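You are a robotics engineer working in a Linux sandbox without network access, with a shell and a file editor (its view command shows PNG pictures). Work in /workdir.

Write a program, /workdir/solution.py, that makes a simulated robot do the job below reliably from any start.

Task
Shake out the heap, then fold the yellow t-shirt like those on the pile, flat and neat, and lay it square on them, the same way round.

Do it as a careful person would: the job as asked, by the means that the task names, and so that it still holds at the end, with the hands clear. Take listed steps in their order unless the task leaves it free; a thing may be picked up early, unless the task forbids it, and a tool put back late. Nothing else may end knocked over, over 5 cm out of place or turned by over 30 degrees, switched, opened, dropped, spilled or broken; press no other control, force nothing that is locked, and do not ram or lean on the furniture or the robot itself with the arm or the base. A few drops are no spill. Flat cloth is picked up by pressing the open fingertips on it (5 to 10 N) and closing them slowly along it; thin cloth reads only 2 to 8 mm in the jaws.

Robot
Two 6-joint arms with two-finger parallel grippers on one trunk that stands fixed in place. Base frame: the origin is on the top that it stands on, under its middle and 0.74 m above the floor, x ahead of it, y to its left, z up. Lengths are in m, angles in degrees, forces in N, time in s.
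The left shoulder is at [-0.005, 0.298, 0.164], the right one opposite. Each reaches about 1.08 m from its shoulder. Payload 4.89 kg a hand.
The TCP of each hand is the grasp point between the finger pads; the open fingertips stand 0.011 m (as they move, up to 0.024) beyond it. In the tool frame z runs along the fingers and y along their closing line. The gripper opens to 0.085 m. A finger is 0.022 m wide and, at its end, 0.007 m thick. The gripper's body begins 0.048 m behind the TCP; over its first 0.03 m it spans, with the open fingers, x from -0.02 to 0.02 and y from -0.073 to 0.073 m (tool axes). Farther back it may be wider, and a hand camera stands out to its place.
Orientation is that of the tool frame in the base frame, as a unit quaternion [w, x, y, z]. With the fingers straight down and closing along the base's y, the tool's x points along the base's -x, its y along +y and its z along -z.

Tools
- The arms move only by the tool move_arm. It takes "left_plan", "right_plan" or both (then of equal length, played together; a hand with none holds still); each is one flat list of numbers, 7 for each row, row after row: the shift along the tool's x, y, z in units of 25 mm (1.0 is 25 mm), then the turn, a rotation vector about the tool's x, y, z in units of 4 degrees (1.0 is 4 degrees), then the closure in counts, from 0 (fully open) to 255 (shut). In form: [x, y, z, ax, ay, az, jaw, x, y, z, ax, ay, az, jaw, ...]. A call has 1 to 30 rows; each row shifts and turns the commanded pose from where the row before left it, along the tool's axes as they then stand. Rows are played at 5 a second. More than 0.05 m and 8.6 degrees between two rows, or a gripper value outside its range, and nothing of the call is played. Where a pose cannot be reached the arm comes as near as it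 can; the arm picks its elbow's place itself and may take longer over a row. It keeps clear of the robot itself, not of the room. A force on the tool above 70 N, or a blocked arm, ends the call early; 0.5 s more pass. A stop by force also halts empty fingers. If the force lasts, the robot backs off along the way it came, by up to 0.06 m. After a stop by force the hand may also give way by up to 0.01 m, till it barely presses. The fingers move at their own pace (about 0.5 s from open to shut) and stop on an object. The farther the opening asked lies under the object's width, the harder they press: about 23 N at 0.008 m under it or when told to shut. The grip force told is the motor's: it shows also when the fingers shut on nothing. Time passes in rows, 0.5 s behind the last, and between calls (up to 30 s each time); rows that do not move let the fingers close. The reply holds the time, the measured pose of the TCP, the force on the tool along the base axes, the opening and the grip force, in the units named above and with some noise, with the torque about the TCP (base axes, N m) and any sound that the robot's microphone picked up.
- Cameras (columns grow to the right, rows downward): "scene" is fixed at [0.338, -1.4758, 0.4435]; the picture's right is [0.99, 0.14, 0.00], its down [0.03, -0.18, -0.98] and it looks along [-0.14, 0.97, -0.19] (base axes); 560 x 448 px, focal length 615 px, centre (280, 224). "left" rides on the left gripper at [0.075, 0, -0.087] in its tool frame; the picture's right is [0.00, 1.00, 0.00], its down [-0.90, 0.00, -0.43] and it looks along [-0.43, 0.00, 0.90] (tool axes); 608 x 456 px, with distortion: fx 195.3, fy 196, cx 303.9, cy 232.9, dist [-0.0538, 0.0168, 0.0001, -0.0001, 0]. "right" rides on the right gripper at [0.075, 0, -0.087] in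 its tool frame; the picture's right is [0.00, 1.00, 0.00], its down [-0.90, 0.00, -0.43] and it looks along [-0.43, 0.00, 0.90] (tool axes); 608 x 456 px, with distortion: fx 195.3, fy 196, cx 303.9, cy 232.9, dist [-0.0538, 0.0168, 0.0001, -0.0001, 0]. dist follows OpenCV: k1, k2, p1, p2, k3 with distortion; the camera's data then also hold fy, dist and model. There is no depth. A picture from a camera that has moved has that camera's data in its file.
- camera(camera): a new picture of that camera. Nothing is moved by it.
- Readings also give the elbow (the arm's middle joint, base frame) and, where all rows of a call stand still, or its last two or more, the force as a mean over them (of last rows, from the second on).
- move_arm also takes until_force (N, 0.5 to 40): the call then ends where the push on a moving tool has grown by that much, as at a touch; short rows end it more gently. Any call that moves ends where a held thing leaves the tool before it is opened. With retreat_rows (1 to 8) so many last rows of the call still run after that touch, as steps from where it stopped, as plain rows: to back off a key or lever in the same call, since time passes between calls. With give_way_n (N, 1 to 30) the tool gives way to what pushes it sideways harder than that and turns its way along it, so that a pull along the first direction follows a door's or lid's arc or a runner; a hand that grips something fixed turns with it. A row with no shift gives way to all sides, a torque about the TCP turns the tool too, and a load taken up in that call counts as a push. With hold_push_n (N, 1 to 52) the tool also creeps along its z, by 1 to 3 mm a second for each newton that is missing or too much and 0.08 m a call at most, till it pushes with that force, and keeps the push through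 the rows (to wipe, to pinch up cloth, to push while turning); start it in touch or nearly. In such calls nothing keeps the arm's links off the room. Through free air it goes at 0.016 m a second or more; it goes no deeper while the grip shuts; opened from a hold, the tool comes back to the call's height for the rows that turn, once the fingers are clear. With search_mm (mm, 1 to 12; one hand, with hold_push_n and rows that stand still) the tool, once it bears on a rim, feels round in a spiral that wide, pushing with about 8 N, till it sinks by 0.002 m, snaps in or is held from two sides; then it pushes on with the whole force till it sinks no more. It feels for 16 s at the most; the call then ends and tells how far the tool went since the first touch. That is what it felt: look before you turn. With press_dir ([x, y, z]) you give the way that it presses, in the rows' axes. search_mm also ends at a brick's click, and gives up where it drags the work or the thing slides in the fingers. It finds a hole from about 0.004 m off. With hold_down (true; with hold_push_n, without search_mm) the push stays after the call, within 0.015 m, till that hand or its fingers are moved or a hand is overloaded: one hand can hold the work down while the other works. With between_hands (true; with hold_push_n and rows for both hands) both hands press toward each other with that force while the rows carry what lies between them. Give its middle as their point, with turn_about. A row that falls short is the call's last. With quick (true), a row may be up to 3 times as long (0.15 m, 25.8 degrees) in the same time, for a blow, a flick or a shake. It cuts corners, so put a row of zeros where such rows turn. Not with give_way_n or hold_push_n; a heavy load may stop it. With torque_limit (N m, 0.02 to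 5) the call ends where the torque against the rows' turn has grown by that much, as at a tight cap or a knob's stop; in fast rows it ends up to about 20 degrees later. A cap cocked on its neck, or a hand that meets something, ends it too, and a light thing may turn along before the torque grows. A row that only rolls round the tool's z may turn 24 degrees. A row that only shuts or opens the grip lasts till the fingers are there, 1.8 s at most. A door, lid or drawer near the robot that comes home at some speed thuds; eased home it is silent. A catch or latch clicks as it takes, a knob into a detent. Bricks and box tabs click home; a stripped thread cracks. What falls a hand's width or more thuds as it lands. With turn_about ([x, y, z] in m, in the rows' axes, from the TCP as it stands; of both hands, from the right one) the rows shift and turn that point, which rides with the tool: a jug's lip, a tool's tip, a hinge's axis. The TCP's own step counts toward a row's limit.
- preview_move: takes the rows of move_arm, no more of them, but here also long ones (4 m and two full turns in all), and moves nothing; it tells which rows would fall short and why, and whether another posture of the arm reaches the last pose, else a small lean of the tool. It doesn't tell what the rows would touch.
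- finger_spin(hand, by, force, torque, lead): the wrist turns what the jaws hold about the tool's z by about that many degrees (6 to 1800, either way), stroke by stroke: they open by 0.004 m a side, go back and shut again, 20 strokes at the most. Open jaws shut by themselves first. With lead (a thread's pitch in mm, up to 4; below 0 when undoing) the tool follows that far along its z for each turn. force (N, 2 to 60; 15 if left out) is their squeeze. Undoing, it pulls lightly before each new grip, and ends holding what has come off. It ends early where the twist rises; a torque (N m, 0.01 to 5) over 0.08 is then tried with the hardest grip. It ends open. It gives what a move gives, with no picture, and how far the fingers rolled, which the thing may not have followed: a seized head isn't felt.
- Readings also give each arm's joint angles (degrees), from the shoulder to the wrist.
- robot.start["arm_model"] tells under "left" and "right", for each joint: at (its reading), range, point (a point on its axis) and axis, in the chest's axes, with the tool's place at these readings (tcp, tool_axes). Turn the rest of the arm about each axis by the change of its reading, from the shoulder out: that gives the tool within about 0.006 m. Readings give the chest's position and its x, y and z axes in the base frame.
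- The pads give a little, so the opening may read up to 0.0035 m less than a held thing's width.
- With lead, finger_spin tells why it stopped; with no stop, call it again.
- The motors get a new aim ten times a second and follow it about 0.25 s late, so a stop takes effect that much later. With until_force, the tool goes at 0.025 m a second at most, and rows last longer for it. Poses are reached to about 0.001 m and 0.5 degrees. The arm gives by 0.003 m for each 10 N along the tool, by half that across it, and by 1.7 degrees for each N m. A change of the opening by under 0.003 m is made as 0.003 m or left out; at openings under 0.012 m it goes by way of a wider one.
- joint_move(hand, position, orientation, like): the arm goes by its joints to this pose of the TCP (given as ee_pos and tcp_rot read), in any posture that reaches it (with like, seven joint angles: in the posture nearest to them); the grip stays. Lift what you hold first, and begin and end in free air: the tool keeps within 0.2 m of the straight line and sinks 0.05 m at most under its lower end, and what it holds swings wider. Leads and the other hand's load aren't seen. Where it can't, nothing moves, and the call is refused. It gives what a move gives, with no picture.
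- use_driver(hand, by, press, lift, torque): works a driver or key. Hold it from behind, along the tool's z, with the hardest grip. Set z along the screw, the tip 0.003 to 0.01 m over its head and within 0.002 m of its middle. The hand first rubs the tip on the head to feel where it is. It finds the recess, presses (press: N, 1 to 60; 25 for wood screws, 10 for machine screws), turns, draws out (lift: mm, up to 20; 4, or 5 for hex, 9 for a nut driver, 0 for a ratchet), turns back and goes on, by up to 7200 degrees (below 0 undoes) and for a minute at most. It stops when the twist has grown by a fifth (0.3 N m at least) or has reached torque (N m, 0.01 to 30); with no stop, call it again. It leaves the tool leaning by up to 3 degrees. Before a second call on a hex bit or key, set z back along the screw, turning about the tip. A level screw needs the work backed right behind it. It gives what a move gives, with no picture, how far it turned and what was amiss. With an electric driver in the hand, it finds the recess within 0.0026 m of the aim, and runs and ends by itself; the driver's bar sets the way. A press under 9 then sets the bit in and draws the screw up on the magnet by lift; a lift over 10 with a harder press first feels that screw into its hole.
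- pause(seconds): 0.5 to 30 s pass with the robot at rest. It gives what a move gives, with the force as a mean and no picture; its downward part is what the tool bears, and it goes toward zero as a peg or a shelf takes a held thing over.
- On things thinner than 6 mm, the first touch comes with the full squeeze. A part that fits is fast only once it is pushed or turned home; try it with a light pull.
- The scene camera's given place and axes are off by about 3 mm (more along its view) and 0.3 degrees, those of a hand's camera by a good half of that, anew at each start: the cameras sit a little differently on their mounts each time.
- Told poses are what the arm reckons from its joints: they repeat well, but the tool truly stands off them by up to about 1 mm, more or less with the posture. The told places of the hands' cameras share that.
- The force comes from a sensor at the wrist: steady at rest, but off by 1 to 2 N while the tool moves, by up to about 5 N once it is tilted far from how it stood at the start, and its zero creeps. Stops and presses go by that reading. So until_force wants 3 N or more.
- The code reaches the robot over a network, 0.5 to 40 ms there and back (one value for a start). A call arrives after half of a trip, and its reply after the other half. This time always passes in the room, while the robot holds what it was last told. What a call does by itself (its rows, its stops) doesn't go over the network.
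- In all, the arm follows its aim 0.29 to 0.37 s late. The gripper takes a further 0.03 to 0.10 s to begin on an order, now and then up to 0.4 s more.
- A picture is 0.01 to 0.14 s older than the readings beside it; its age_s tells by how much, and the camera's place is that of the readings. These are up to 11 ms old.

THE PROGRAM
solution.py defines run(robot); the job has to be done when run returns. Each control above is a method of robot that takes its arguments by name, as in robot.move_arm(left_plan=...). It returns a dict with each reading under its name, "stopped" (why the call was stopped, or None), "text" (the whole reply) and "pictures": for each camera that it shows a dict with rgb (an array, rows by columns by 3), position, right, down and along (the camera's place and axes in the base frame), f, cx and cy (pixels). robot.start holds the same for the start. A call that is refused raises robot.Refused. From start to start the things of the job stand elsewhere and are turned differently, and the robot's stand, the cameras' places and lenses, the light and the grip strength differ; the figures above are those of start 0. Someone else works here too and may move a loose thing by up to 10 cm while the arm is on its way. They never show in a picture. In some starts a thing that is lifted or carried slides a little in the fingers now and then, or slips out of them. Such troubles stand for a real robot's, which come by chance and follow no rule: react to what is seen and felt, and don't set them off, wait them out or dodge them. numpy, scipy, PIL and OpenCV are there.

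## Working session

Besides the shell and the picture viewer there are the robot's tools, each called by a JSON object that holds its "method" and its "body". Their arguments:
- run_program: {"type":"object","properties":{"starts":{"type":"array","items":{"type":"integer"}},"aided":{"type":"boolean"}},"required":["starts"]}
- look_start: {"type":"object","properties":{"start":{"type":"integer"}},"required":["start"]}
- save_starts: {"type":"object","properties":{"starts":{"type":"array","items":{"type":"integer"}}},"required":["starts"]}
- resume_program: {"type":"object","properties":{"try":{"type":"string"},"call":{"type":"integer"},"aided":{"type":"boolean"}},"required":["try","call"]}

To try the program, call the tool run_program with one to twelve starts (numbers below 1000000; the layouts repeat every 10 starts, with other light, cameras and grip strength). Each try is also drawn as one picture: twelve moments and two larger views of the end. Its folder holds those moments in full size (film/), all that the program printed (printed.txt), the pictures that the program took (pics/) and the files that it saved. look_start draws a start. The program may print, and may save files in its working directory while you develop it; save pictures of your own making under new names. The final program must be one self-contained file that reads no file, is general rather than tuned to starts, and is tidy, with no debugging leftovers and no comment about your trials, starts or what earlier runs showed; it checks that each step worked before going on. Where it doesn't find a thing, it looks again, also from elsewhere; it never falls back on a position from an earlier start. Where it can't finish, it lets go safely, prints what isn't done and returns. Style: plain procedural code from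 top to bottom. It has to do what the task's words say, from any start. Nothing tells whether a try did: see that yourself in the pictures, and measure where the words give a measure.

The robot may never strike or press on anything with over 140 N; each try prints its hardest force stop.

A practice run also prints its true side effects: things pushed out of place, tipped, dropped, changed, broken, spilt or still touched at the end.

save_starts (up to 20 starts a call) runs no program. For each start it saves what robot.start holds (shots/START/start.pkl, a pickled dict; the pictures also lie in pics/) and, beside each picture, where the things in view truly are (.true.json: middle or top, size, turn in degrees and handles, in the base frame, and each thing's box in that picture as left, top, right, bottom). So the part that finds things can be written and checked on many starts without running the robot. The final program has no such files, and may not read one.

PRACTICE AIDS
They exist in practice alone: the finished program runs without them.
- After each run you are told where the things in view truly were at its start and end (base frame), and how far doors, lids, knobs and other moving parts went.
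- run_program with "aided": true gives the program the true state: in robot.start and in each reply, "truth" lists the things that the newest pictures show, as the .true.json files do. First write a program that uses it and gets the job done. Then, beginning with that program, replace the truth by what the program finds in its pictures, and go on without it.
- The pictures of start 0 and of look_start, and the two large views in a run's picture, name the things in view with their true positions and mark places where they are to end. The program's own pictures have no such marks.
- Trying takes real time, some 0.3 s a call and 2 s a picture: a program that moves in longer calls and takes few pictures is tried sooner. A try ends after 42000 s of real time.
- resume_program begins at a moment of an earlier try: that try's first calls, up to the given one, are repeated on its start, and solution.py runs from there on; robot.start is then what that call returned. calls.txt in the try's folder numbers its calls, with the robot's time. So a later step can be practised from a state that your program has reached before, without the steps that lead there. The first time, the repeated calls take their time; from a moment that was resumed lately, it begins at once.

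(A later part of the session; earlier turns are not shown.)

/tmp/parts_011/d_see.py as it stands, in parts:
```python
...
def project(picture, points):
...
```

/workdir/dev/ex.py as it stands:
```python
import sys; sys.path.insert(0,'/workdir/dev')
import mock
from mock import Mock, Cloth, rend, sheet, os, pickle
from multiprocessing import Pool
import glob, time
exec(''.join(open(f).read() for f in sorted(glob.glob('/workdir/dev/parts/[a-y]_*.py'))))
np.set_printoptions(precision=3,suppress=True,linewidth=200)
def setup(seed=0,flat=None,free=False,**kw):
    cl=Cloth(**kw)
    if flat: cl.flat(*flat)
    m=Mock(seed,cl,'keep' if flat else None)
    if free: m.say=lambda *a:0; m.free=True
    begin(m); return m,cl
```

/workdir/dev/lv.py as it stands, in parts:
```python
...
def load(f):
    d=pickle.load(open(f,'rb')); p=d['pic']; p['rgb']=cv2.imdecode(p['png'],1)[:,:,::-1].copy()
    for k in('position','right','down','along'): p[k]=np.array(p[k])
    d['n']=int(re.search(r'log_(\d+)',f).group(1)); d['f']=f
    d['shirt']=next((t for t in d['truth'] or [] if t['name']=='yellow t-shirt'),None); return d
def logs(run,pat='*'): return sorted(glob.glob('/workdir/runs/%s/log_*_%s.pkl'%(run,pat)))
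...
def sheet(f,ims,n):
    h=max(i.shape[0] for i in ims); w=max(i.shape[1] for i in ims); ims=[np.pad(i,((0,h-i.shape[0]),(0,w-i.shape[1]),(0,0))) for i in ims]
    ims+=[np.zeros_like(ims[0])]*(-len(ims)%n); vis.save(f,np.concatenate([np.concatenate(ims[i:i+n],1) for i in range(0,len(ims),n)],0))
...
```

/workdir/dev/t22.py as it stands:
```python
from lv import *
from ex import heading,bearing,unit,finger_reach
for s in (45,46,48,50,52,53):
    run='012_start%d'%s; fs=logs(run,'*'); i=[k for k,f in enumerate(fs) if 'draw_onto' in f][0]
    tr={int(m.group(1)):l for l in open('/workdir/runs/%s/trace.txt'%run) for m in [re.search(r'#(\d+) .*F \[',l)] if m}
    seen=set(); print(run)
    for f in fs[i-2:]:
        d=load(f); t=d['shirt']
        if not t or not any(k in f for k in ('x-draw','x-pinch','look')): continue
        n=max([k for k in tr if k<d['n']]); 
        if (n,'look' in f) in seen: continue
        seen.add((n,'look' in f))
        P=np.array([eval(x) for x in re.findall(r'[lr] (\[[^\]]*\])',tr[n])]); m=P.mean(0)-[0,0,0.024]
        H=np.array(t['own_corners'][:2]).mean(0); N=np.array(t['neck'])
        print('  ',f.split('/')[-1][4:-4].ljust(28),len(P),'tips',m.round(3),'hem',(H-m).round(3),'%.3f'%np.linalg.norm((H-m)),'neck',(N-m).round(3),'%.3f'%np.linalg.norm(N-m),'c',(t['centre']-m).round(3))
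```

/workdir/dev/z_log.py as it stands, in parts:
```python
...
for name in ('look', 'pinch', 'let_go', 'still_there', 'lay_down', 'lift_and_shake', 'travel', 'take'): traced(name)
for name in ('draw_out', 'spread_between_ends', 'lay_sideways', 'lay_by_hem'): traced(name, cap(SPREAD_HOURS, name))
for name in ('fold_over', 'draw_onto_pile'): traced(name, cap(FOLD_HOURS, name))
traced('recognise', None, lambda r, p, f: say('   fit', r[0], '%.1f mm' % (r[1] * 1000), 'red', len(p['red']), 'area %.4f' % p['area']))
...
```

View /tmp/a.png

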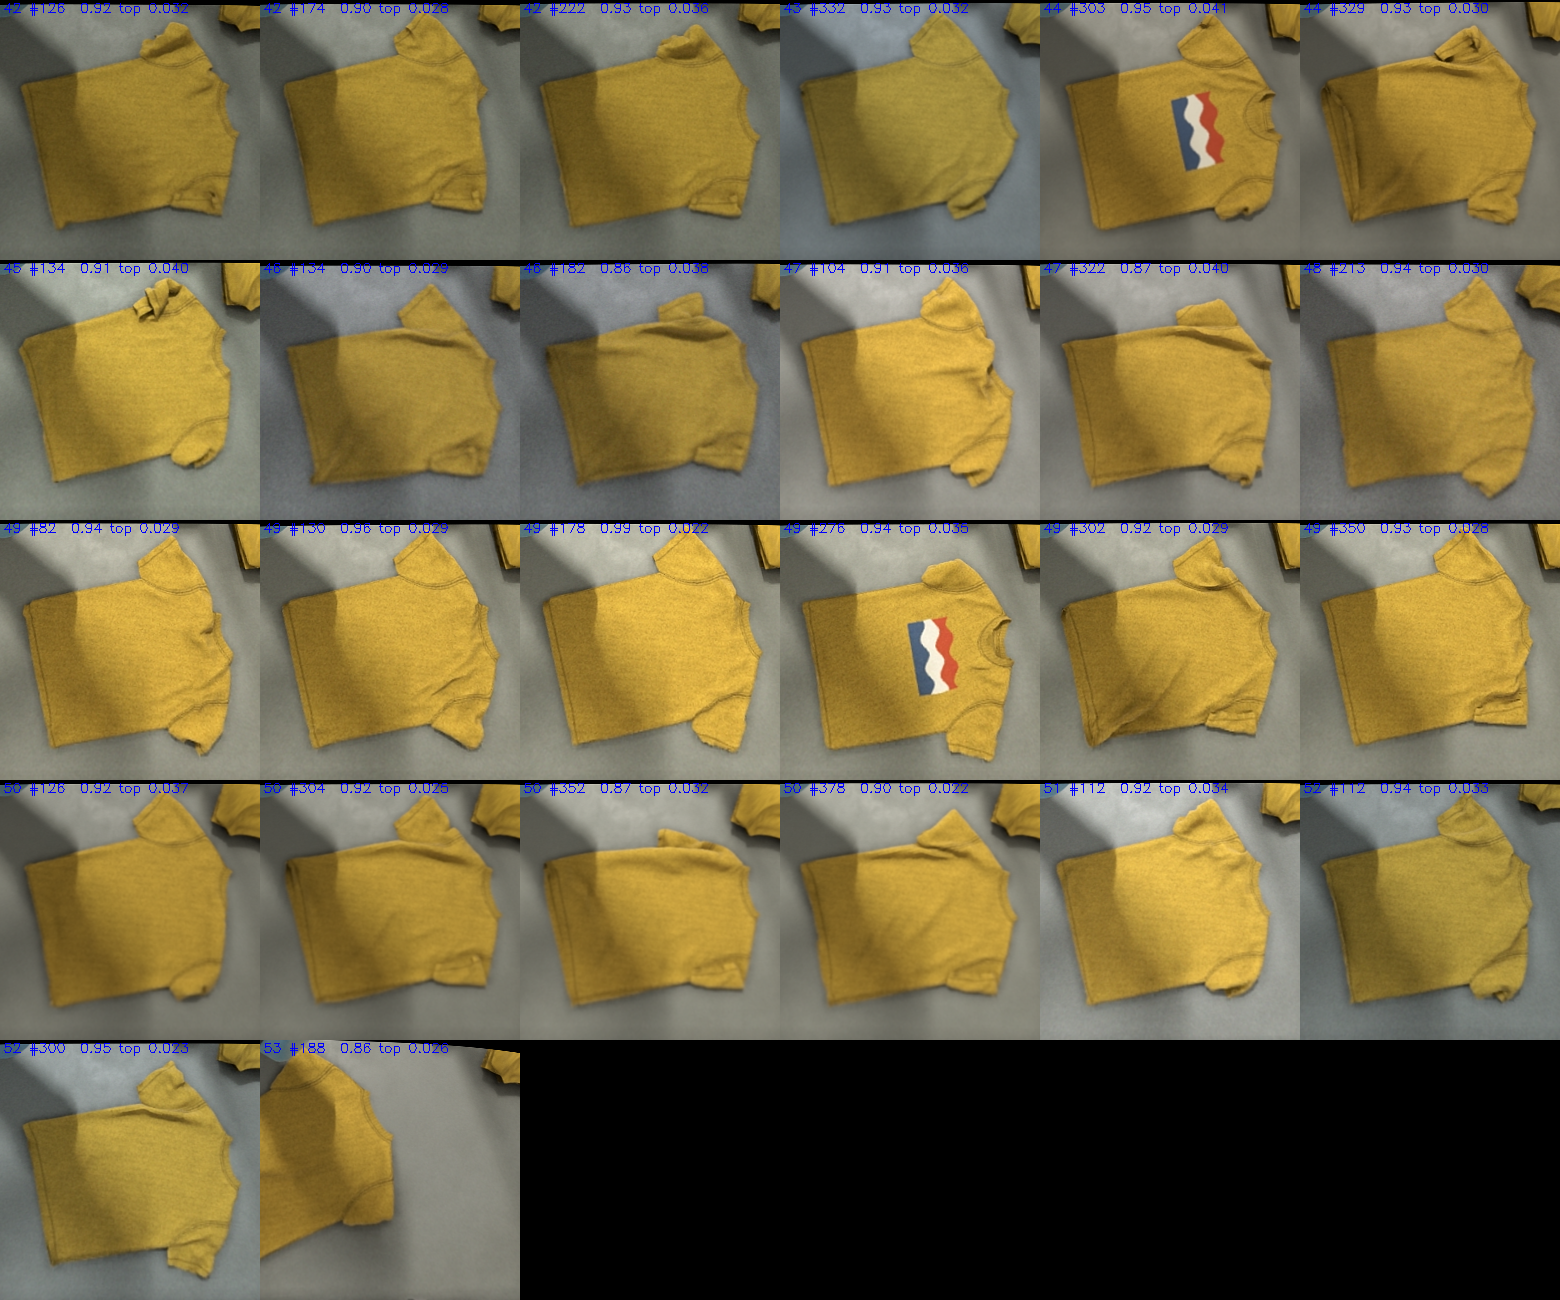

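View /tmp/c.png

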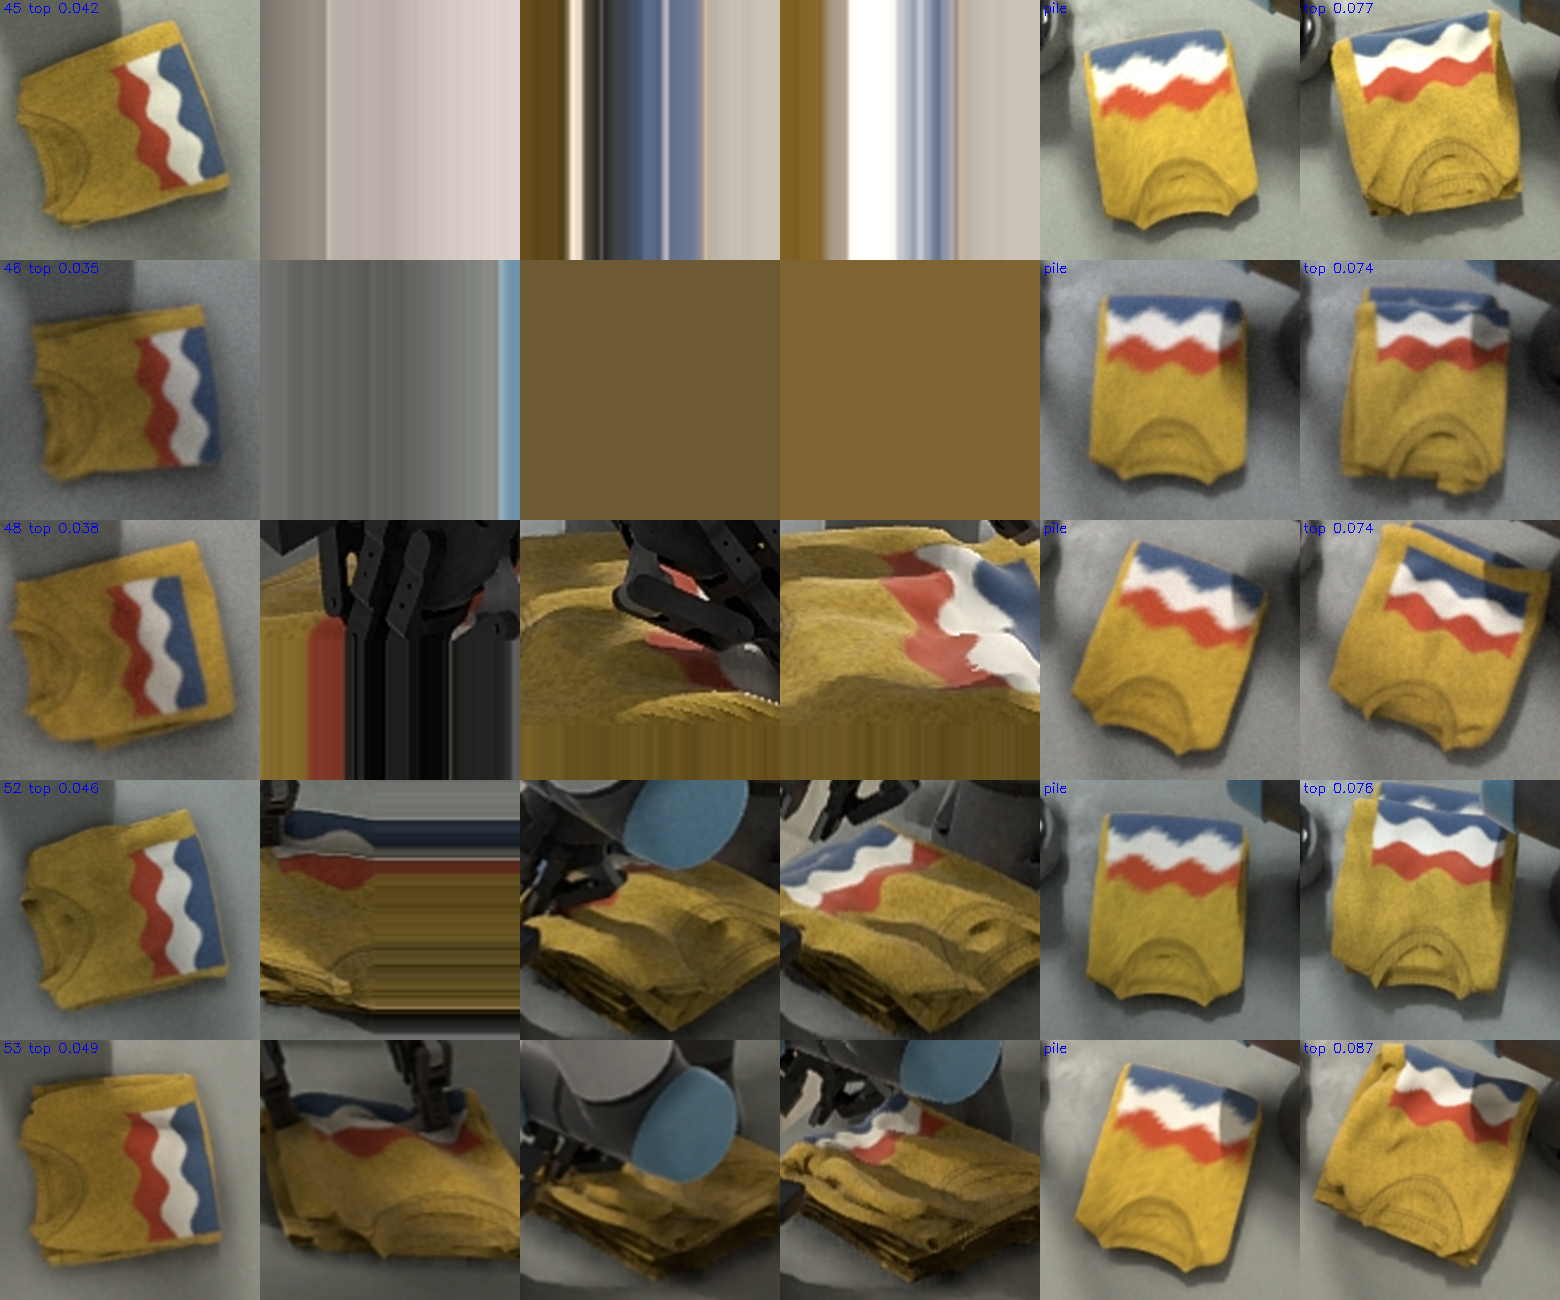

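```bash
cd /workdir/runs; for s in 42 43 44 45 46 47 48 49 50 51 52 53; do echo "== $s: $(grep -E '>> |TROUBLE|flat True' 012_start$s/trace.txt | grep -v -E ' (take|lay_down|lift_and_shake|travel|look) TROUBLE' | sed -E 's/ +/ /g' | awk '{ if ($4==">>") { n=$5; if (n=="lay_by_hem") n=n"("$NF")"; printf "%s:%s ", $3, n } else if ($4=="flat") printf "FLAT "; else printf "!%s ", $4 }' | sed 's/lay_by_//g; s/lay_//g; s/draw_out/out/g; s/spread_between_ends/ends/g; s/fold_over/fold/g')"; done; grep -l "no longer where" */trace.txt | head; tail -qn1 012_start*/trace.txt
```

```text
== 42: #4:out #28:out #50:out #69:ends #100:hem(0.0) #126:sideways #148:hem(0.0) #174:sideways #196:hem(0.0) #222:sideways #244:out #266:out #288:out #307:ends #338:sideways 
== 43: #4:out #28:out #47:ends #78:sideways #108:sideways #130:sideways #152:sideways #174:sideways #204:sideways #226:out #245:ends #276:sideways #306:hem(1.0) #332:sideways 
== 44: #4:out #28:out #47:ends #78:sideways #108:out #130:out #152:out #171:ends !ends #203:out #227:out #246:ends #277:hem(0.0) #303:hem(1.0) 
== 45: #4:out #28:out #50:out #69:ends #100:hem(0.0) #134:sideways FLAT #164:fold #182:fold #200:fold #220:draw_onto_pile #245:draw_onto_pile 
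== 46: #4:out #28:out #47:ends #78:sideways #108:hem(1.0) #134:sideways #156:hem(1.0) #182:sideways FLAT #204:fold #222:fold #240:fold #260:draw_onto_pile 
== 47: #4:out #28:out #47:ends #78:hem(0.0) #104:sideways FLAT #126:fold #144:fold #164:sideways !sideways #164:out #186:out #205:ends #236:sideways #266:sideways #296:hem(0.0) #322:sideways 
== 48: #4:out #28:out #47:ends !ends #77:out #99:out #118:ends #149:sideways #179:hem(0.0) FLAT #213:fold #231:fold #249:fold #275:draw_onto_pile #300:draw_onto_pile 
== 49: #4:out #25:ends #56:hem(0.0) #82:sideways #104:hem(0.0) #130:sideways #152:hem(0.0) #178:sideways #200:out #219:ends #250:hem(0.0) #276:hem(1.0) #302:sideways #324:hem(0.0) 
== 50: #4:out #28:out #50:out #69:ends #100:hem(0.0) #126:sideways FLAT #156:fold #174:fold !fold #176:sideways !sideways #176:out #198:out #217:ends #248:sideways #278:hem(1.0) #304:sideways #326:hem(1.0) #352:hem(0.0) FLAT #378:fold #396:fold #414:fold #440:draw_onto_pile #465:draw_onto_pile 
== 51: #4:out #28:out #47:ends #78:hem(0.0) FLAT #112:fold #130:fold #148:fold !fold !fold_in_half #168:sideways !sideways #170:sideways !sideways #172:sideways !sideways #174:sideways !sideways #176:sideways !sideways #178:sideways !sideways #180:sideways !sideways #182:sideways !sideways #184:sideways !sideways #186:sideways !sideways #188:sideways !sideways #190:sideways !sideways #192:sideways !sideways #194:sideways !sideways #196:sideways !sideways 
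== 52: #4:out #28:out #47:ends #78:hem(0.0) #112:sideways FLAT #134:fold #152:fold #172:sideways !sideways #172:sideways !sideways #172:out #194:out #213:ends #244:sideways #274:hem(1.0) FLAT #300:fold #318:fold #336:fold #356:draw_onto_pile #381:draw_onto_pile 
== 53: #4:out #28:out #47:ends #78:out #99:ends #130:sideways #152:hem(0.0) #188:sideways FLAT #210:fold #228:fold #246:fold #266:draw_onto_pile #291:draw_onto_pile 
 405.4 10868 #370 end
 413.8 11190 #364 end
 368.9 10972 #331 end
 315.9  9774 #280 end
 347.1  9223 #287 end
 402.4 11025 #346 end
 358.0 10257 #323 end
 415.6 10817 #352 end
 591.2 14440 #504 end
 283.7  5983 #198 end
 468.4 12529 #408 end
 366.1 10783 #314 end
```

```bash
cd /workdir/dev; python t20.py 012; python t22.py | head -60
```

```text
45 #164
    0 neck    0  404  L -157 -156 -158  R  160  166  168  ends   -9  418
    1 neck  -12  402  L  -97 -101 -112 -113  R  143  152  182  185  ends  -16  420
    2 neck  -28  404  L  -87  -97 -116 -126  R  100   95   81   70  ends  -15  419
    3 neck   15   -4  L  -98 -107 -114  R   94   94   92  ends  -19  203 print   -1
46 #204
    0 neck    0  408  L -154 -156 -156  R  158  158  159  ends   -6  422
    1 neck  -17  411  L  -85  -94 -100 -103  R  148  151  149  194  ends  -11  422
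    2 neck  -23  412  L  -77  -84  -95 -105  R  109   96   80   63  ends  -10  426
    3 neck   25   -2  L  -85  -85  -81  R   96  100  102  ends  -16  195 print   22
47 #126
    0 neck    0  405  L -159 -161 -164  R  161  159  161  ends   -8  421
    1 neck    1  410  L -103 -106 -101  -95  R  152  154  160  185  ends  -14  426
    2 neck  -28  408  L  -90 -102 -112 -120  R  112  102   86   76  ends  -21  426
    3 neck  -28  408  L  -92 -101 -107  R  108  102   92  ends  -17  422
48 #213
    0 neck    0  416  L -164 -164 -166  R  154  150  154  ends   -5  431
    1 neck   -7  413  L -109 -119 -121 -119  R  142  140  172  178  ends  -14  425
    2 neck  -26  411  L -101 -113 -125 -133  R   93   87   77   71  ends  -21  420
    3 neck    7  -32  L -102 -107 -112  R  110  103   96  ends  -45  201 print    2
50 #156
    0 neck    0  398  L -155 -152 -153  R  154  161  170  ends  -13  412
    1 neck  -14  397  L -106 -113 -110 -104  R  138  149  196  180  ends  -17  411
    2 neck  -14  397  L -106 -113 -110 -104  R  138  151  198  182  ends  -17  409
    3 neck  -12   60  L  -90  -77  -62  R   96  102  107  ends -135  300
50 #378
    0 neck    0  424  L -157 -157 -152  R  154  157  158  ends   -3  434
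    1 neck  -13  417  L -105 -111 -109 -107  R  140  146  148  189  ends  -14  425
    2 neck  -28  418  L  -91 -104 -109 -117  R  103   95   81   67  ends  -15  433
    3 neck   28   -2  L  -99 -109 -114  R   95   89   75  ends  -21  217 print   10
51 #112
    0 neck    0  412  L -161 -159 -158  R  156  160  164  ends  -11  423
    1 neck  -11  413  L  -82  -99 -101  -99  R  146  149  165  173  ends  -17  419
    2 neck  -42  408  L  -84 -104 -117 -126  R  107   96   82   70  ends  -21  418
    3 neck  -53  417  L  -87 -100 -109  R  105  101   90  ends   -4  430
52 #134
    0 neck    0  406  L -155 -157 -160  R  154  160  164  ends  -10  423
    1 neck    2  406  L  -89 -100 -100  -89  R  150  157  203  201  ends  -17  421
    2 neck  -13  408  L  -87 -102 -108 -105  R  111  105   93   87  ends  -16  424
    3 neck  -13  408  L  -88  -99 -107  R  107  105   98  ends  -14  422
52 #300
    0 neck    0  415  L -158 -156 -156  R  153  155  157  ends  -11  427
    1 neck   -4  412  L -103 -104 -103  -96  R  141  147  188  190  ends  -14  425
    2 neck  -17  408  L  -91  -96 -104 -108  R  105   99   88   81  ends  -21  423
    3 neck   20  -14  L  -91  -95  -99  R  108  104   98  ends  -23  199 print   13
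53 #210
    0 neck    0  405  L -150 -154 -164  R  156  156  156  ends  -12  419
    1 neck  -16  408  L -118 -118 -122 -121  R  142  144  148  190  ends  -15  420
    2 neck    1  409  L -114 -110 -106 -105  R   98   92   87   80  ends  -18  423
    3 neck    6   -1  L -116 -116 -110  R   97   96   87  ends  -15  206 print    4
012_start45
   230_x-pinch_left             2 tips [ 0.382 -0.134  0.008] hem [ 0.06  -0.148  0.004] 0.160 neck [ 0.07  -0.151 -0.   ] 0.166 c [ 0.032 -0.054  0.004]
   233_x-draw_onto_pile_scene   2 tips [0.445 0.301 0.022] hem [ 0.057 -0.153 -0.009] 0.163 neck [ 0.066 -0.155 -0.014] 0.169 c [ 0.032 -0.056 -0.007]
   237_x-draw_onto_pile_scene   2 tips [0.039 0.145 0.055] hem [ 0.168  0.048 -0.004] 0.174 neck [ 0.161  0.054 -0.006] 0.169 c [ 0.064  0.031 -0.002]
   245_look_left                2 tips [0.019 0.141 0.116] hem [ 0.188  0.052 -0.065] 0.205 neck [ 0.177  0.06  -0.067] 0.198 c [ 0.081  0.036 -0.063]
   249_x-pinch_left             2 tips [0.    0.153 0.071] hem [ 0.207  0.04  -0.02 ] 0.212 neck [ 0.196  0.048 -0.022] 0.203 c [ 0.1    0.024 -0.018]
   252_x-pinch_left             2 tips [0.    0.153 0.048] hem [0.207 0.04  0.003] 0.210 neck [0.196 0.048 0.001] 0.201 c [0.1   0.023 0.004]
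   255_x-pinch_left             2 tips [0.001 0.152 0.049] hem [0.189 0.035 0.003] 0.192 neck [ 0.172  0.045 -0.001] 0.178 c [0.079 0.02  0.003]
   258_x-pinch_right            1 tips [0.013 0.082 0.062] hem [ 0.177  0.106 -0.01 ] 0.206 neck [ 0.16   0.115 -0.014] 0.197 c [ 0.068  0.091 -0.009]
   260_x-pinch_right            1 tips [0.013 0.082 0.064] hem [ 0.177  0.106 -0.012] 0.207 neck [ 0.16   0.115 -0.016] 0.198 c [ 0.068  0.091 -0.011]
   262_x-pinch_right            1 tips [0.013 0.083 0.044] hem [0.177 0.105 0.008] 0.206 neck [0.16  0.114 0.004] 0.196 c [0.068 0.09  0.008]
   264_x-pinch_right            1 tips [0.013 0.083 0.05 ] hem [0.172 0.1   0.002] 0.199 neck [ 0.152  0.097 -0.002] 0.180 c [0.061 0.085 0.002]
   266_x-draw_onto_pile_scene   2 tips [0.371 0.21  0.278] hem [ 0.037  0.031 -0.19 ] 0.196 neck [ 0.041  0.032 -0.149] 0.158 c [ 0.017  0.019 -0.072]
   270_x-draw_onto_pile_scene   2 tips [0.036 0.157 0.054] hem [ 0.18   0.032 -0.042] 0.188 neck [ 0.153  0.032 -0.044] 0.162 c [ 0.073  0.019 -0.019]
   278_look_left                2 tips [0.016 0.152 0.115] hem [ 0.2    0.038 -0.104] 0.228 neck [ 0.172  0.036 -0.107] 0.205 c [ 0.092  0.024 -0.081]
012_start46
   270_x-pinch_left             2 tips [ 0.439 -0.131  0.009] hem [ 0.014 -0.176  0.003] 0.177 neck [ 0.037 -0.167  0.002] 0.171 c [ 0.006 -0.074  0.002]
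   273_x-draw_onto_pile_scene   2 tips [0.455 0.259 0.022] hem [ 0.057 -0.173 -0.011] 0.182 neck [ 0.075 -0.155 -0.011] 0.172 c [ 0.025 -0.072 -0.009]
   277_x-draw_onto_pile_scene   2 tips [0.044 0.2   0.053] hem [ 0.185 -0.015 -0.01 ] 0.186 neck [ 0.175  0.014 -0.003] 0.176 c [ 0.079  0.002 -0.001]
   285_look_left                2 tips [0.04  0.181 0.136] hem [ 0.189  0.004 -0.095] 0.211 neck [ 0.179  0.033 -0.086] 0.201 c [ 0.083  0.021 -0.084]
012_start48
   285_x-pinch_left             2 tips [ 0.419 -0.112  0.009] hem [ 0.024 -0.136  0.004] 0.139 neck [ 0.044 -0.193 -0.007] 0.198 c [ 0.019 -0.074  0.002]
   288_x-draw_onto_pile_scene   2 tips [0.397 0.166 0.024] hem [ 0.068 -0.126 -0.011] 0.143 neck [ 0.102 -0.175 -0.022] 0.204 c [ 0.046 -0.067 -0.01 ]
   292_x-draw_onto_pile_scene   2 tips [0.064 0.213 0.052] hem [ 0.124 -0.035  0.   ] 0.128 neck [ 0.169 -0.042 -0.028] 0.176 c [ 0.067 -0.004  0.001]
   300_look_left                2 tips [0.077 0.192 0.13 ] hem [ 0.111 -0.015 -0.077] 0.136 neck [ 0.156 -0.021 -0.107] 0.190 c [ 0.054  0.017 -0.077]
   304_x-pinch_right            1 tips [0.026 0.244 0.071] hem [ 0.162 -0.066 -0.018] 0.176 neck [ 0.207 -0.073 -0.048] 0.224 c [ 0.105 -0.036 -0.018]
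   306_x-pinch_right            1 tips [0.026 0.244 0.04 ] hem [ 0.163 -0.067  0.012] 0.177 neck [ 0.207 -0.073 -0.018] 0.221 c [ 0.105 -0.036  0.011]
   308_x-pinch_right            1 tips [0.026 0.244 0.046] hem [ 0.147 -0.076  0.008] 0.166 neck [ 0.192 -0.087 -0.021] 0.212 c [ 0.09  -0.04   0.006]
   310_x-draw_onto_pile_scene   2 tips [0.308 0.461 0.305] hem [ 0.101 -0.357 -0.264] 0.455 neck [ 0.142 -0.393 -0.269] 0.497 c [ 0.137 -0.381 -0.174]
   314_x-draw_onto_pile_scene   2 tips [0.112 0.533 0.201] hem [ 0.118 -0.361 -0.172] 0.417 neck [ 0.129 -0.399 -0.154] 0.447 c [ 0.055 -0.348 -0.15 ]
   321_look_left                1 tips [0.053 0.227 0.145] hem [ 0.176 -0.055 -0.119] 0.219 neck [ 0.19  -0.093 -0.103] 0.235 c [ 0.116 -0.043 -0.095]
012_start50
   450_x-pinch_left             2 tips [ 0.386 -0.121  0.009] hem [ 0.056 -0.142 -0.002] 0.153 neck [ 0.09  -0.164  0.003] 0.188 c [ 0.036 -0.067  0.004]
   453_x-draw_onto_pile_scene   2 tips [0.43  0.195 0.023] hem [ 0.06  -0.148 -0.016] 0.160 neck [ 0.094 -0.17  -0.012] 0.195 c [ 0.041 -0.072 -0.008]
   457_x-draw_onto_pile_scene   2 tips [0.058 0.188 0.053] hem [ 0.154 -0.025 -0.024] 0.158 neck [ 0.19  -0.005 -0.031] 0.193 c [ 0.081  0.001 -0.002]
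   465_look_left                2 tips [0.058 0.173 0.139] hem [ 0.153 -0.01  -0.11 ] 0.189 neck [ 0.189  0.01  -0.117] 0.222 c [ 0.081  0.017 -0.088]
   469_x-pinch_right            1 tips [0.029 0.233 0.074] hem [ 0.182 -0.071 -0.045] 0.200 neck [ 0.218 -0.05  -0.052] 0.229 c [ 0.11  -0.043 -0.023]
   471_x-pinch_right            1 tips [0.028 0.234 0.043] hem [ 0.183 -0.072 -0.015] 0.197 neck [ 0.219 -0.051 -0.021] 0.226 c [ 0.111 -0.044  0.008]
   473_x-pinch_right            1 tips [0.028 0.233 0.04 ] hem [ 0.182 -0.071 -0.012] 0.196 neck [ 0.218 -0.05  -0.018] 0.225 c [ 0.11  -0.042  0.01 ]
   475_x-pinch_right            1 tips [0.029 0.233 0.055] hem [ 0.182 -0.07  -0.026] 0.197 neck [ 0.218 -0.05  -0.033] 0.226 c [ 0.109 -0.042 -0.004]
   477_x-pinch_right            1 tips [0.029 0.234 0.068] hem [ 0.181 -0.072 -0.04 ] 0.199 neck [ 0.218 -0.051 -0.046] 0.228 c [ 0.109 -0.043 -0.017]
   479_x-pinch_right            1 tips [0.029 0.234 0.039] hem [ 0.181 -0.072 -0.011] 0.195 neck [ 0.218 -0.051 -0.017] 0.225 c [ 0.109 -0.043  0.012]
   481_x-pinch_right            1 tips [0.03  0.234 0.045] hem [ 0.165 -0.067 -0.017] 0.179 neck [ 0.198 -0.05  -0.022] 0.206 c [ 0.09  -0.036  0.006]
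   483_x-draw_onto_pile_scene   2 tips [0.313 0.475 0.305] hem [ 0.11  -0.341 -0.27 ] 0.448 neck [ 0.192 -0.33  -0.261] 0.463 c [ 0.149 -0.35  -0.167]
   487_x-draw_onto_pile_scene   2 tips [0.114 0.522 0.201] hem [ 0.108 -0.326 -0.197] 0.396 neck [ 0.151 -0.33  -0.188] 0.409 c [ 0.056 -0.326 -0.163]
   494_look_left                1 tips [0.059 0.205 0.144] hem [ 0.163 -0.008 -0.142] 0.216 neck [ 0.209 -0.014 -0.138] 0.251 c [ 0.115 -0.009 -0.108]
012_start52
   366_x-pinch_left             2 tips [ 0.419 -0.113  0.008] hem [ 0.036 -0.156  0.002] 0.160 neck [ 0.045 -0.17   0.002] 0.176 c [ 0.014 -0.064  0.004]
   369_x-draw_onto_pile_scene   2 tips [0.385 0.234 0.021] hem [ 0.078 -0.144 -0.012] 0.165 neck [ 0.09  -0.154 -0.011] 0.179 c [ 0.033 -0.058 -0.007]
   373_x-draw_onto_pile_scene   2 tips [0.007 0.184 0.053] hem [ 0.162 -0.016 -0.016] 0.164 neck [ 0.169 -0.014 -0.016] 0.171 c [ 0.066 -0.004 -0.001]
   381_look_left                2 tips [0.01  0.173 0.138] hem [ 0.159 -0.004 -0.102] 0.189 neck [ 0.166 -0.002 -0.104] 0.196 c [ 0.062  0.007 -0.086]
   385_x-pinch_left             2 tips [-0.021  0.193  0.071] hem [ 0.19  -0.024 -0.035] 0.195 neck [ 0.197 -0.022 -0.037] 0.202 c [ 0.093 -0.013 -0.019]
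   388_x-pinch_left             2 tips [-0.021  0.193  0.056] hem [ 0.19  -0.024 -0.019] 0.192 neck [ 0.197 -0.022 -0.021] 0.199 c [ 0.093 -0.013 -0.005]
   391_x-pinch_left             2 tips [-0.021  0.193  0.051] hem [ 0.177 -0.034 -0.013] 0.181 neck [ 0.18  -0.032 -0.01 ] 0.183 c [ 0.076 -0.015 -0.   ]
   394_x-draw_onto_pile_scene   2 tips [0.315 0.168 0.273] hem [ 0.033  0.012 -0.191] 0.194 neck [ 0.051  0.003 -0.176] 0.183 c [ 0.015  0.004 -0.078]
   398_x-draw_onto_pile_scene   2 tips [0.005 0.194 0.054] hem [ 0.173  0.003 -0.044] 0.178 neck [ 0.181 -0.016 -0.045] 0.187 c [ 0.078 -0.001 -0.022]
   406_look_left                2 tips [0.006 0.184 0.139] hem [ 0.171  0.013 -0.129] 0.214 neck [ 0.179 -0.006 -0.13 ] 0.221 c [ 0.077  0.009 -0.107]
012_start53
   276_x-pinch_left             2 tips [ 0.408 -0.115  0.008] hem [ 0.036 -0.163  0.003] 0.167 neck [ 0.045 -0.164  0.   ] 0.170 c [ 0.021 -0.061  0.004]
   279_x-draw_onto_pile_scene   2 tips [0.401 0.192 0.02 ] hem [ 0.09  -0.148 -0.009] 0.173 neck [ 0.099 -0.144 -0.012] 0.175 c [ 0.047 -0.051 -0.005]
```

```bash
cd /workdir/dev; cat > t24.py <<'E'
from lv import *
ims=[]
for run,n in (('012_start45',266),('012_start52',394)):
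    for f in logs(run,'*'):
        k=int(re.search(r'log_(\d+)',f).group(1))
        if n<=k<n+3:
            d=load(f); im=d['pic']['rgb']; print(f,d['poses'].round(3).tolist())
            if 'scene' in f:
                u=vis.project(d['pic'],d['shirt']['centre']); im=cv2.resize(cv2.getRectSubPix(im,(200,150),tuple(map(float,u))),(608,456),interpolation=cv2.INTER_CUBIC)
            ims.append(im)
sheet('/tmp/a.png',ims,3)
# has anything been moved while untouched?
for run in sorted(glob.glob('/workdir/runs/0*_start*')):
    run=run.split('/')[-1]; P=[]; S=[]
    for f in logs(run,'*'):
        if 'draw_onto' in f: break
        if not ('look' in f or 'still' in f): continue
        try: d=pickle.load(open(f,'rb'))
        except Exception: continue
        for t in d.get('truth') or []:
            if t['name'].startswith('folded') and t['centre'][2]>0.025: P.append(t['centre'][:2])
            if t['name']=='yellow t-shirt' and len(S)<3 and not any('pinch' in g for g in logs(run,'*') if g<f): S.append(t['centre'][:2])
    if P: print(run,np.ptp(P,axis=0).round(3),np.ptp(S,axis=0).round(3) if S else None,end=' | ')
E
python t24.py
```

```text
/workdir/runs/012_start45/log_266_x-draw_onto_pile_scene.pkl [[-0.008, 0.226, 0.051, -81.319, 10.145, 5.999, 0.0], [0.01, 0.085, 0.051, 100.826, 6.285, -5.98, 0.0]]
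/workdir/runs/012_start45/log_267_x-draw_onto_pile_left.pkl [[-0.008, 0.226, 0.051, -81.319, 10.145, 5.999, 0.0], [0.01, 0.085, 0.051, 100.826, 6.285, -5.98, 0.0]]
/workdir/runs/012_start45/log_268_x-draw_onto_pile_right.pkl [[-0.008, 0.226, 0.051, -81.319, 10.145, 5.999, 0.0], [0.01, 0.085, 0.051, 100.826, 6.285, -5.98, 0.0]]
/workdir/runs/012_start52/log_394_x-draw_onto_pile_scene.pkl [[-0.011, 0.26, 0.052, -104.956, 12.784, 15.288, 0.0], [-0.032, 0.134, 0.053, 82.061, 19.486, -3.087, 0.0]]
/workdir/runs/012_start52/log_395_x-draw_onto_pile_left.pkl [[-0.011, 0.26, 0.052, -104.956, 12.784, 15.288, 0.0], [-0.032, 0.134, 0.053, 82.061, 19.486, -3.087, 0.0]]
/workdir/runs/012_start52/log_396_x-draw_onto_pile_right.pkl [[-0.011, 0.26, 0.052, -104.956, 12.784, 15.288, 0.0], [-0.032, 0.134, 0.053, 82.061, 19.486, -3.087, 0.0]]
007_start24 [0. 0.] [0. 0.] | 007_start25 [0. 0.] [0. 0.] | 007_start26 [0. 0.] [0. 0.] | 007_start27 [0. 0.] [0. 0.] | 007_start28 [0. 0.] [0. 0.] | 007_start29 [0. 0.] [0. 0.] | 007_start30 [0. 0.] [0. 0.] | 007_start31 [0. 0.] [0. 0.] | 007_start32 [0. 0.] [0. 0.] | 007_start33 [0. 0.] [0. 0.] | 007_start34 [0. 0.] [0. 0.] | 007_start35 [0. 0.] [0. 0.] | 009_start36 [0. 0.] [0. 0.] | 009_start37 [0. 0.] [0. 0.] | 009_start38 [0. 0.] [0. 0.] | 009_start39 [0. 0.] [0. 0.] | 009_start40 [0. 0.] [0. 0.] | 009_start41 [0. 0.] [0. 0.] | 011_start24 [0. 0.] [0. 0.] | 011_start25 [0. 0.] [0. 0.] | 011_start26 [0. 0.] [0. 0.] | 011_start27 [0. 0.] [0. 0.] | 011_start28 [0. 0.] [0. 0.] | 011_start29 [0. 0.] [0. 0.] | 011_start30 [0. 0.] [0. 0.] | 011_start31 [0. 0.] [0. 0.] | 011_start32 [0. 0.] [0. 0.] | 011_start33 [0. 0.] [0. 0.] | 011_start38 [0. 0.] [0. 0.] | 011_start39 [0. 0.] [0. 0.] | 012_start42 [0. 0.] [0. 0.] | 012_start43 [0. 0.] [0. 0.] | 012_start44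 [0. 0.] [0. 0.] | 012_start45 [0. 0.] [0. 0.] | 012_start46 [0. 0.] [0. 0.] | 012_start47 [0. 0.] [0. 0.] | 012_start48 [0. 0.] [0. 0.] | 012_start49 [0. 0.] [0. 0.] | 012_start50 [0.006 0.006] [0. 0.] | 012_start51 [0. 0.] [0. 0.] | 012_start52 [0. 0.] [0. 0.] | 012_start53 [0. 0.] [0. 0.] | 
```

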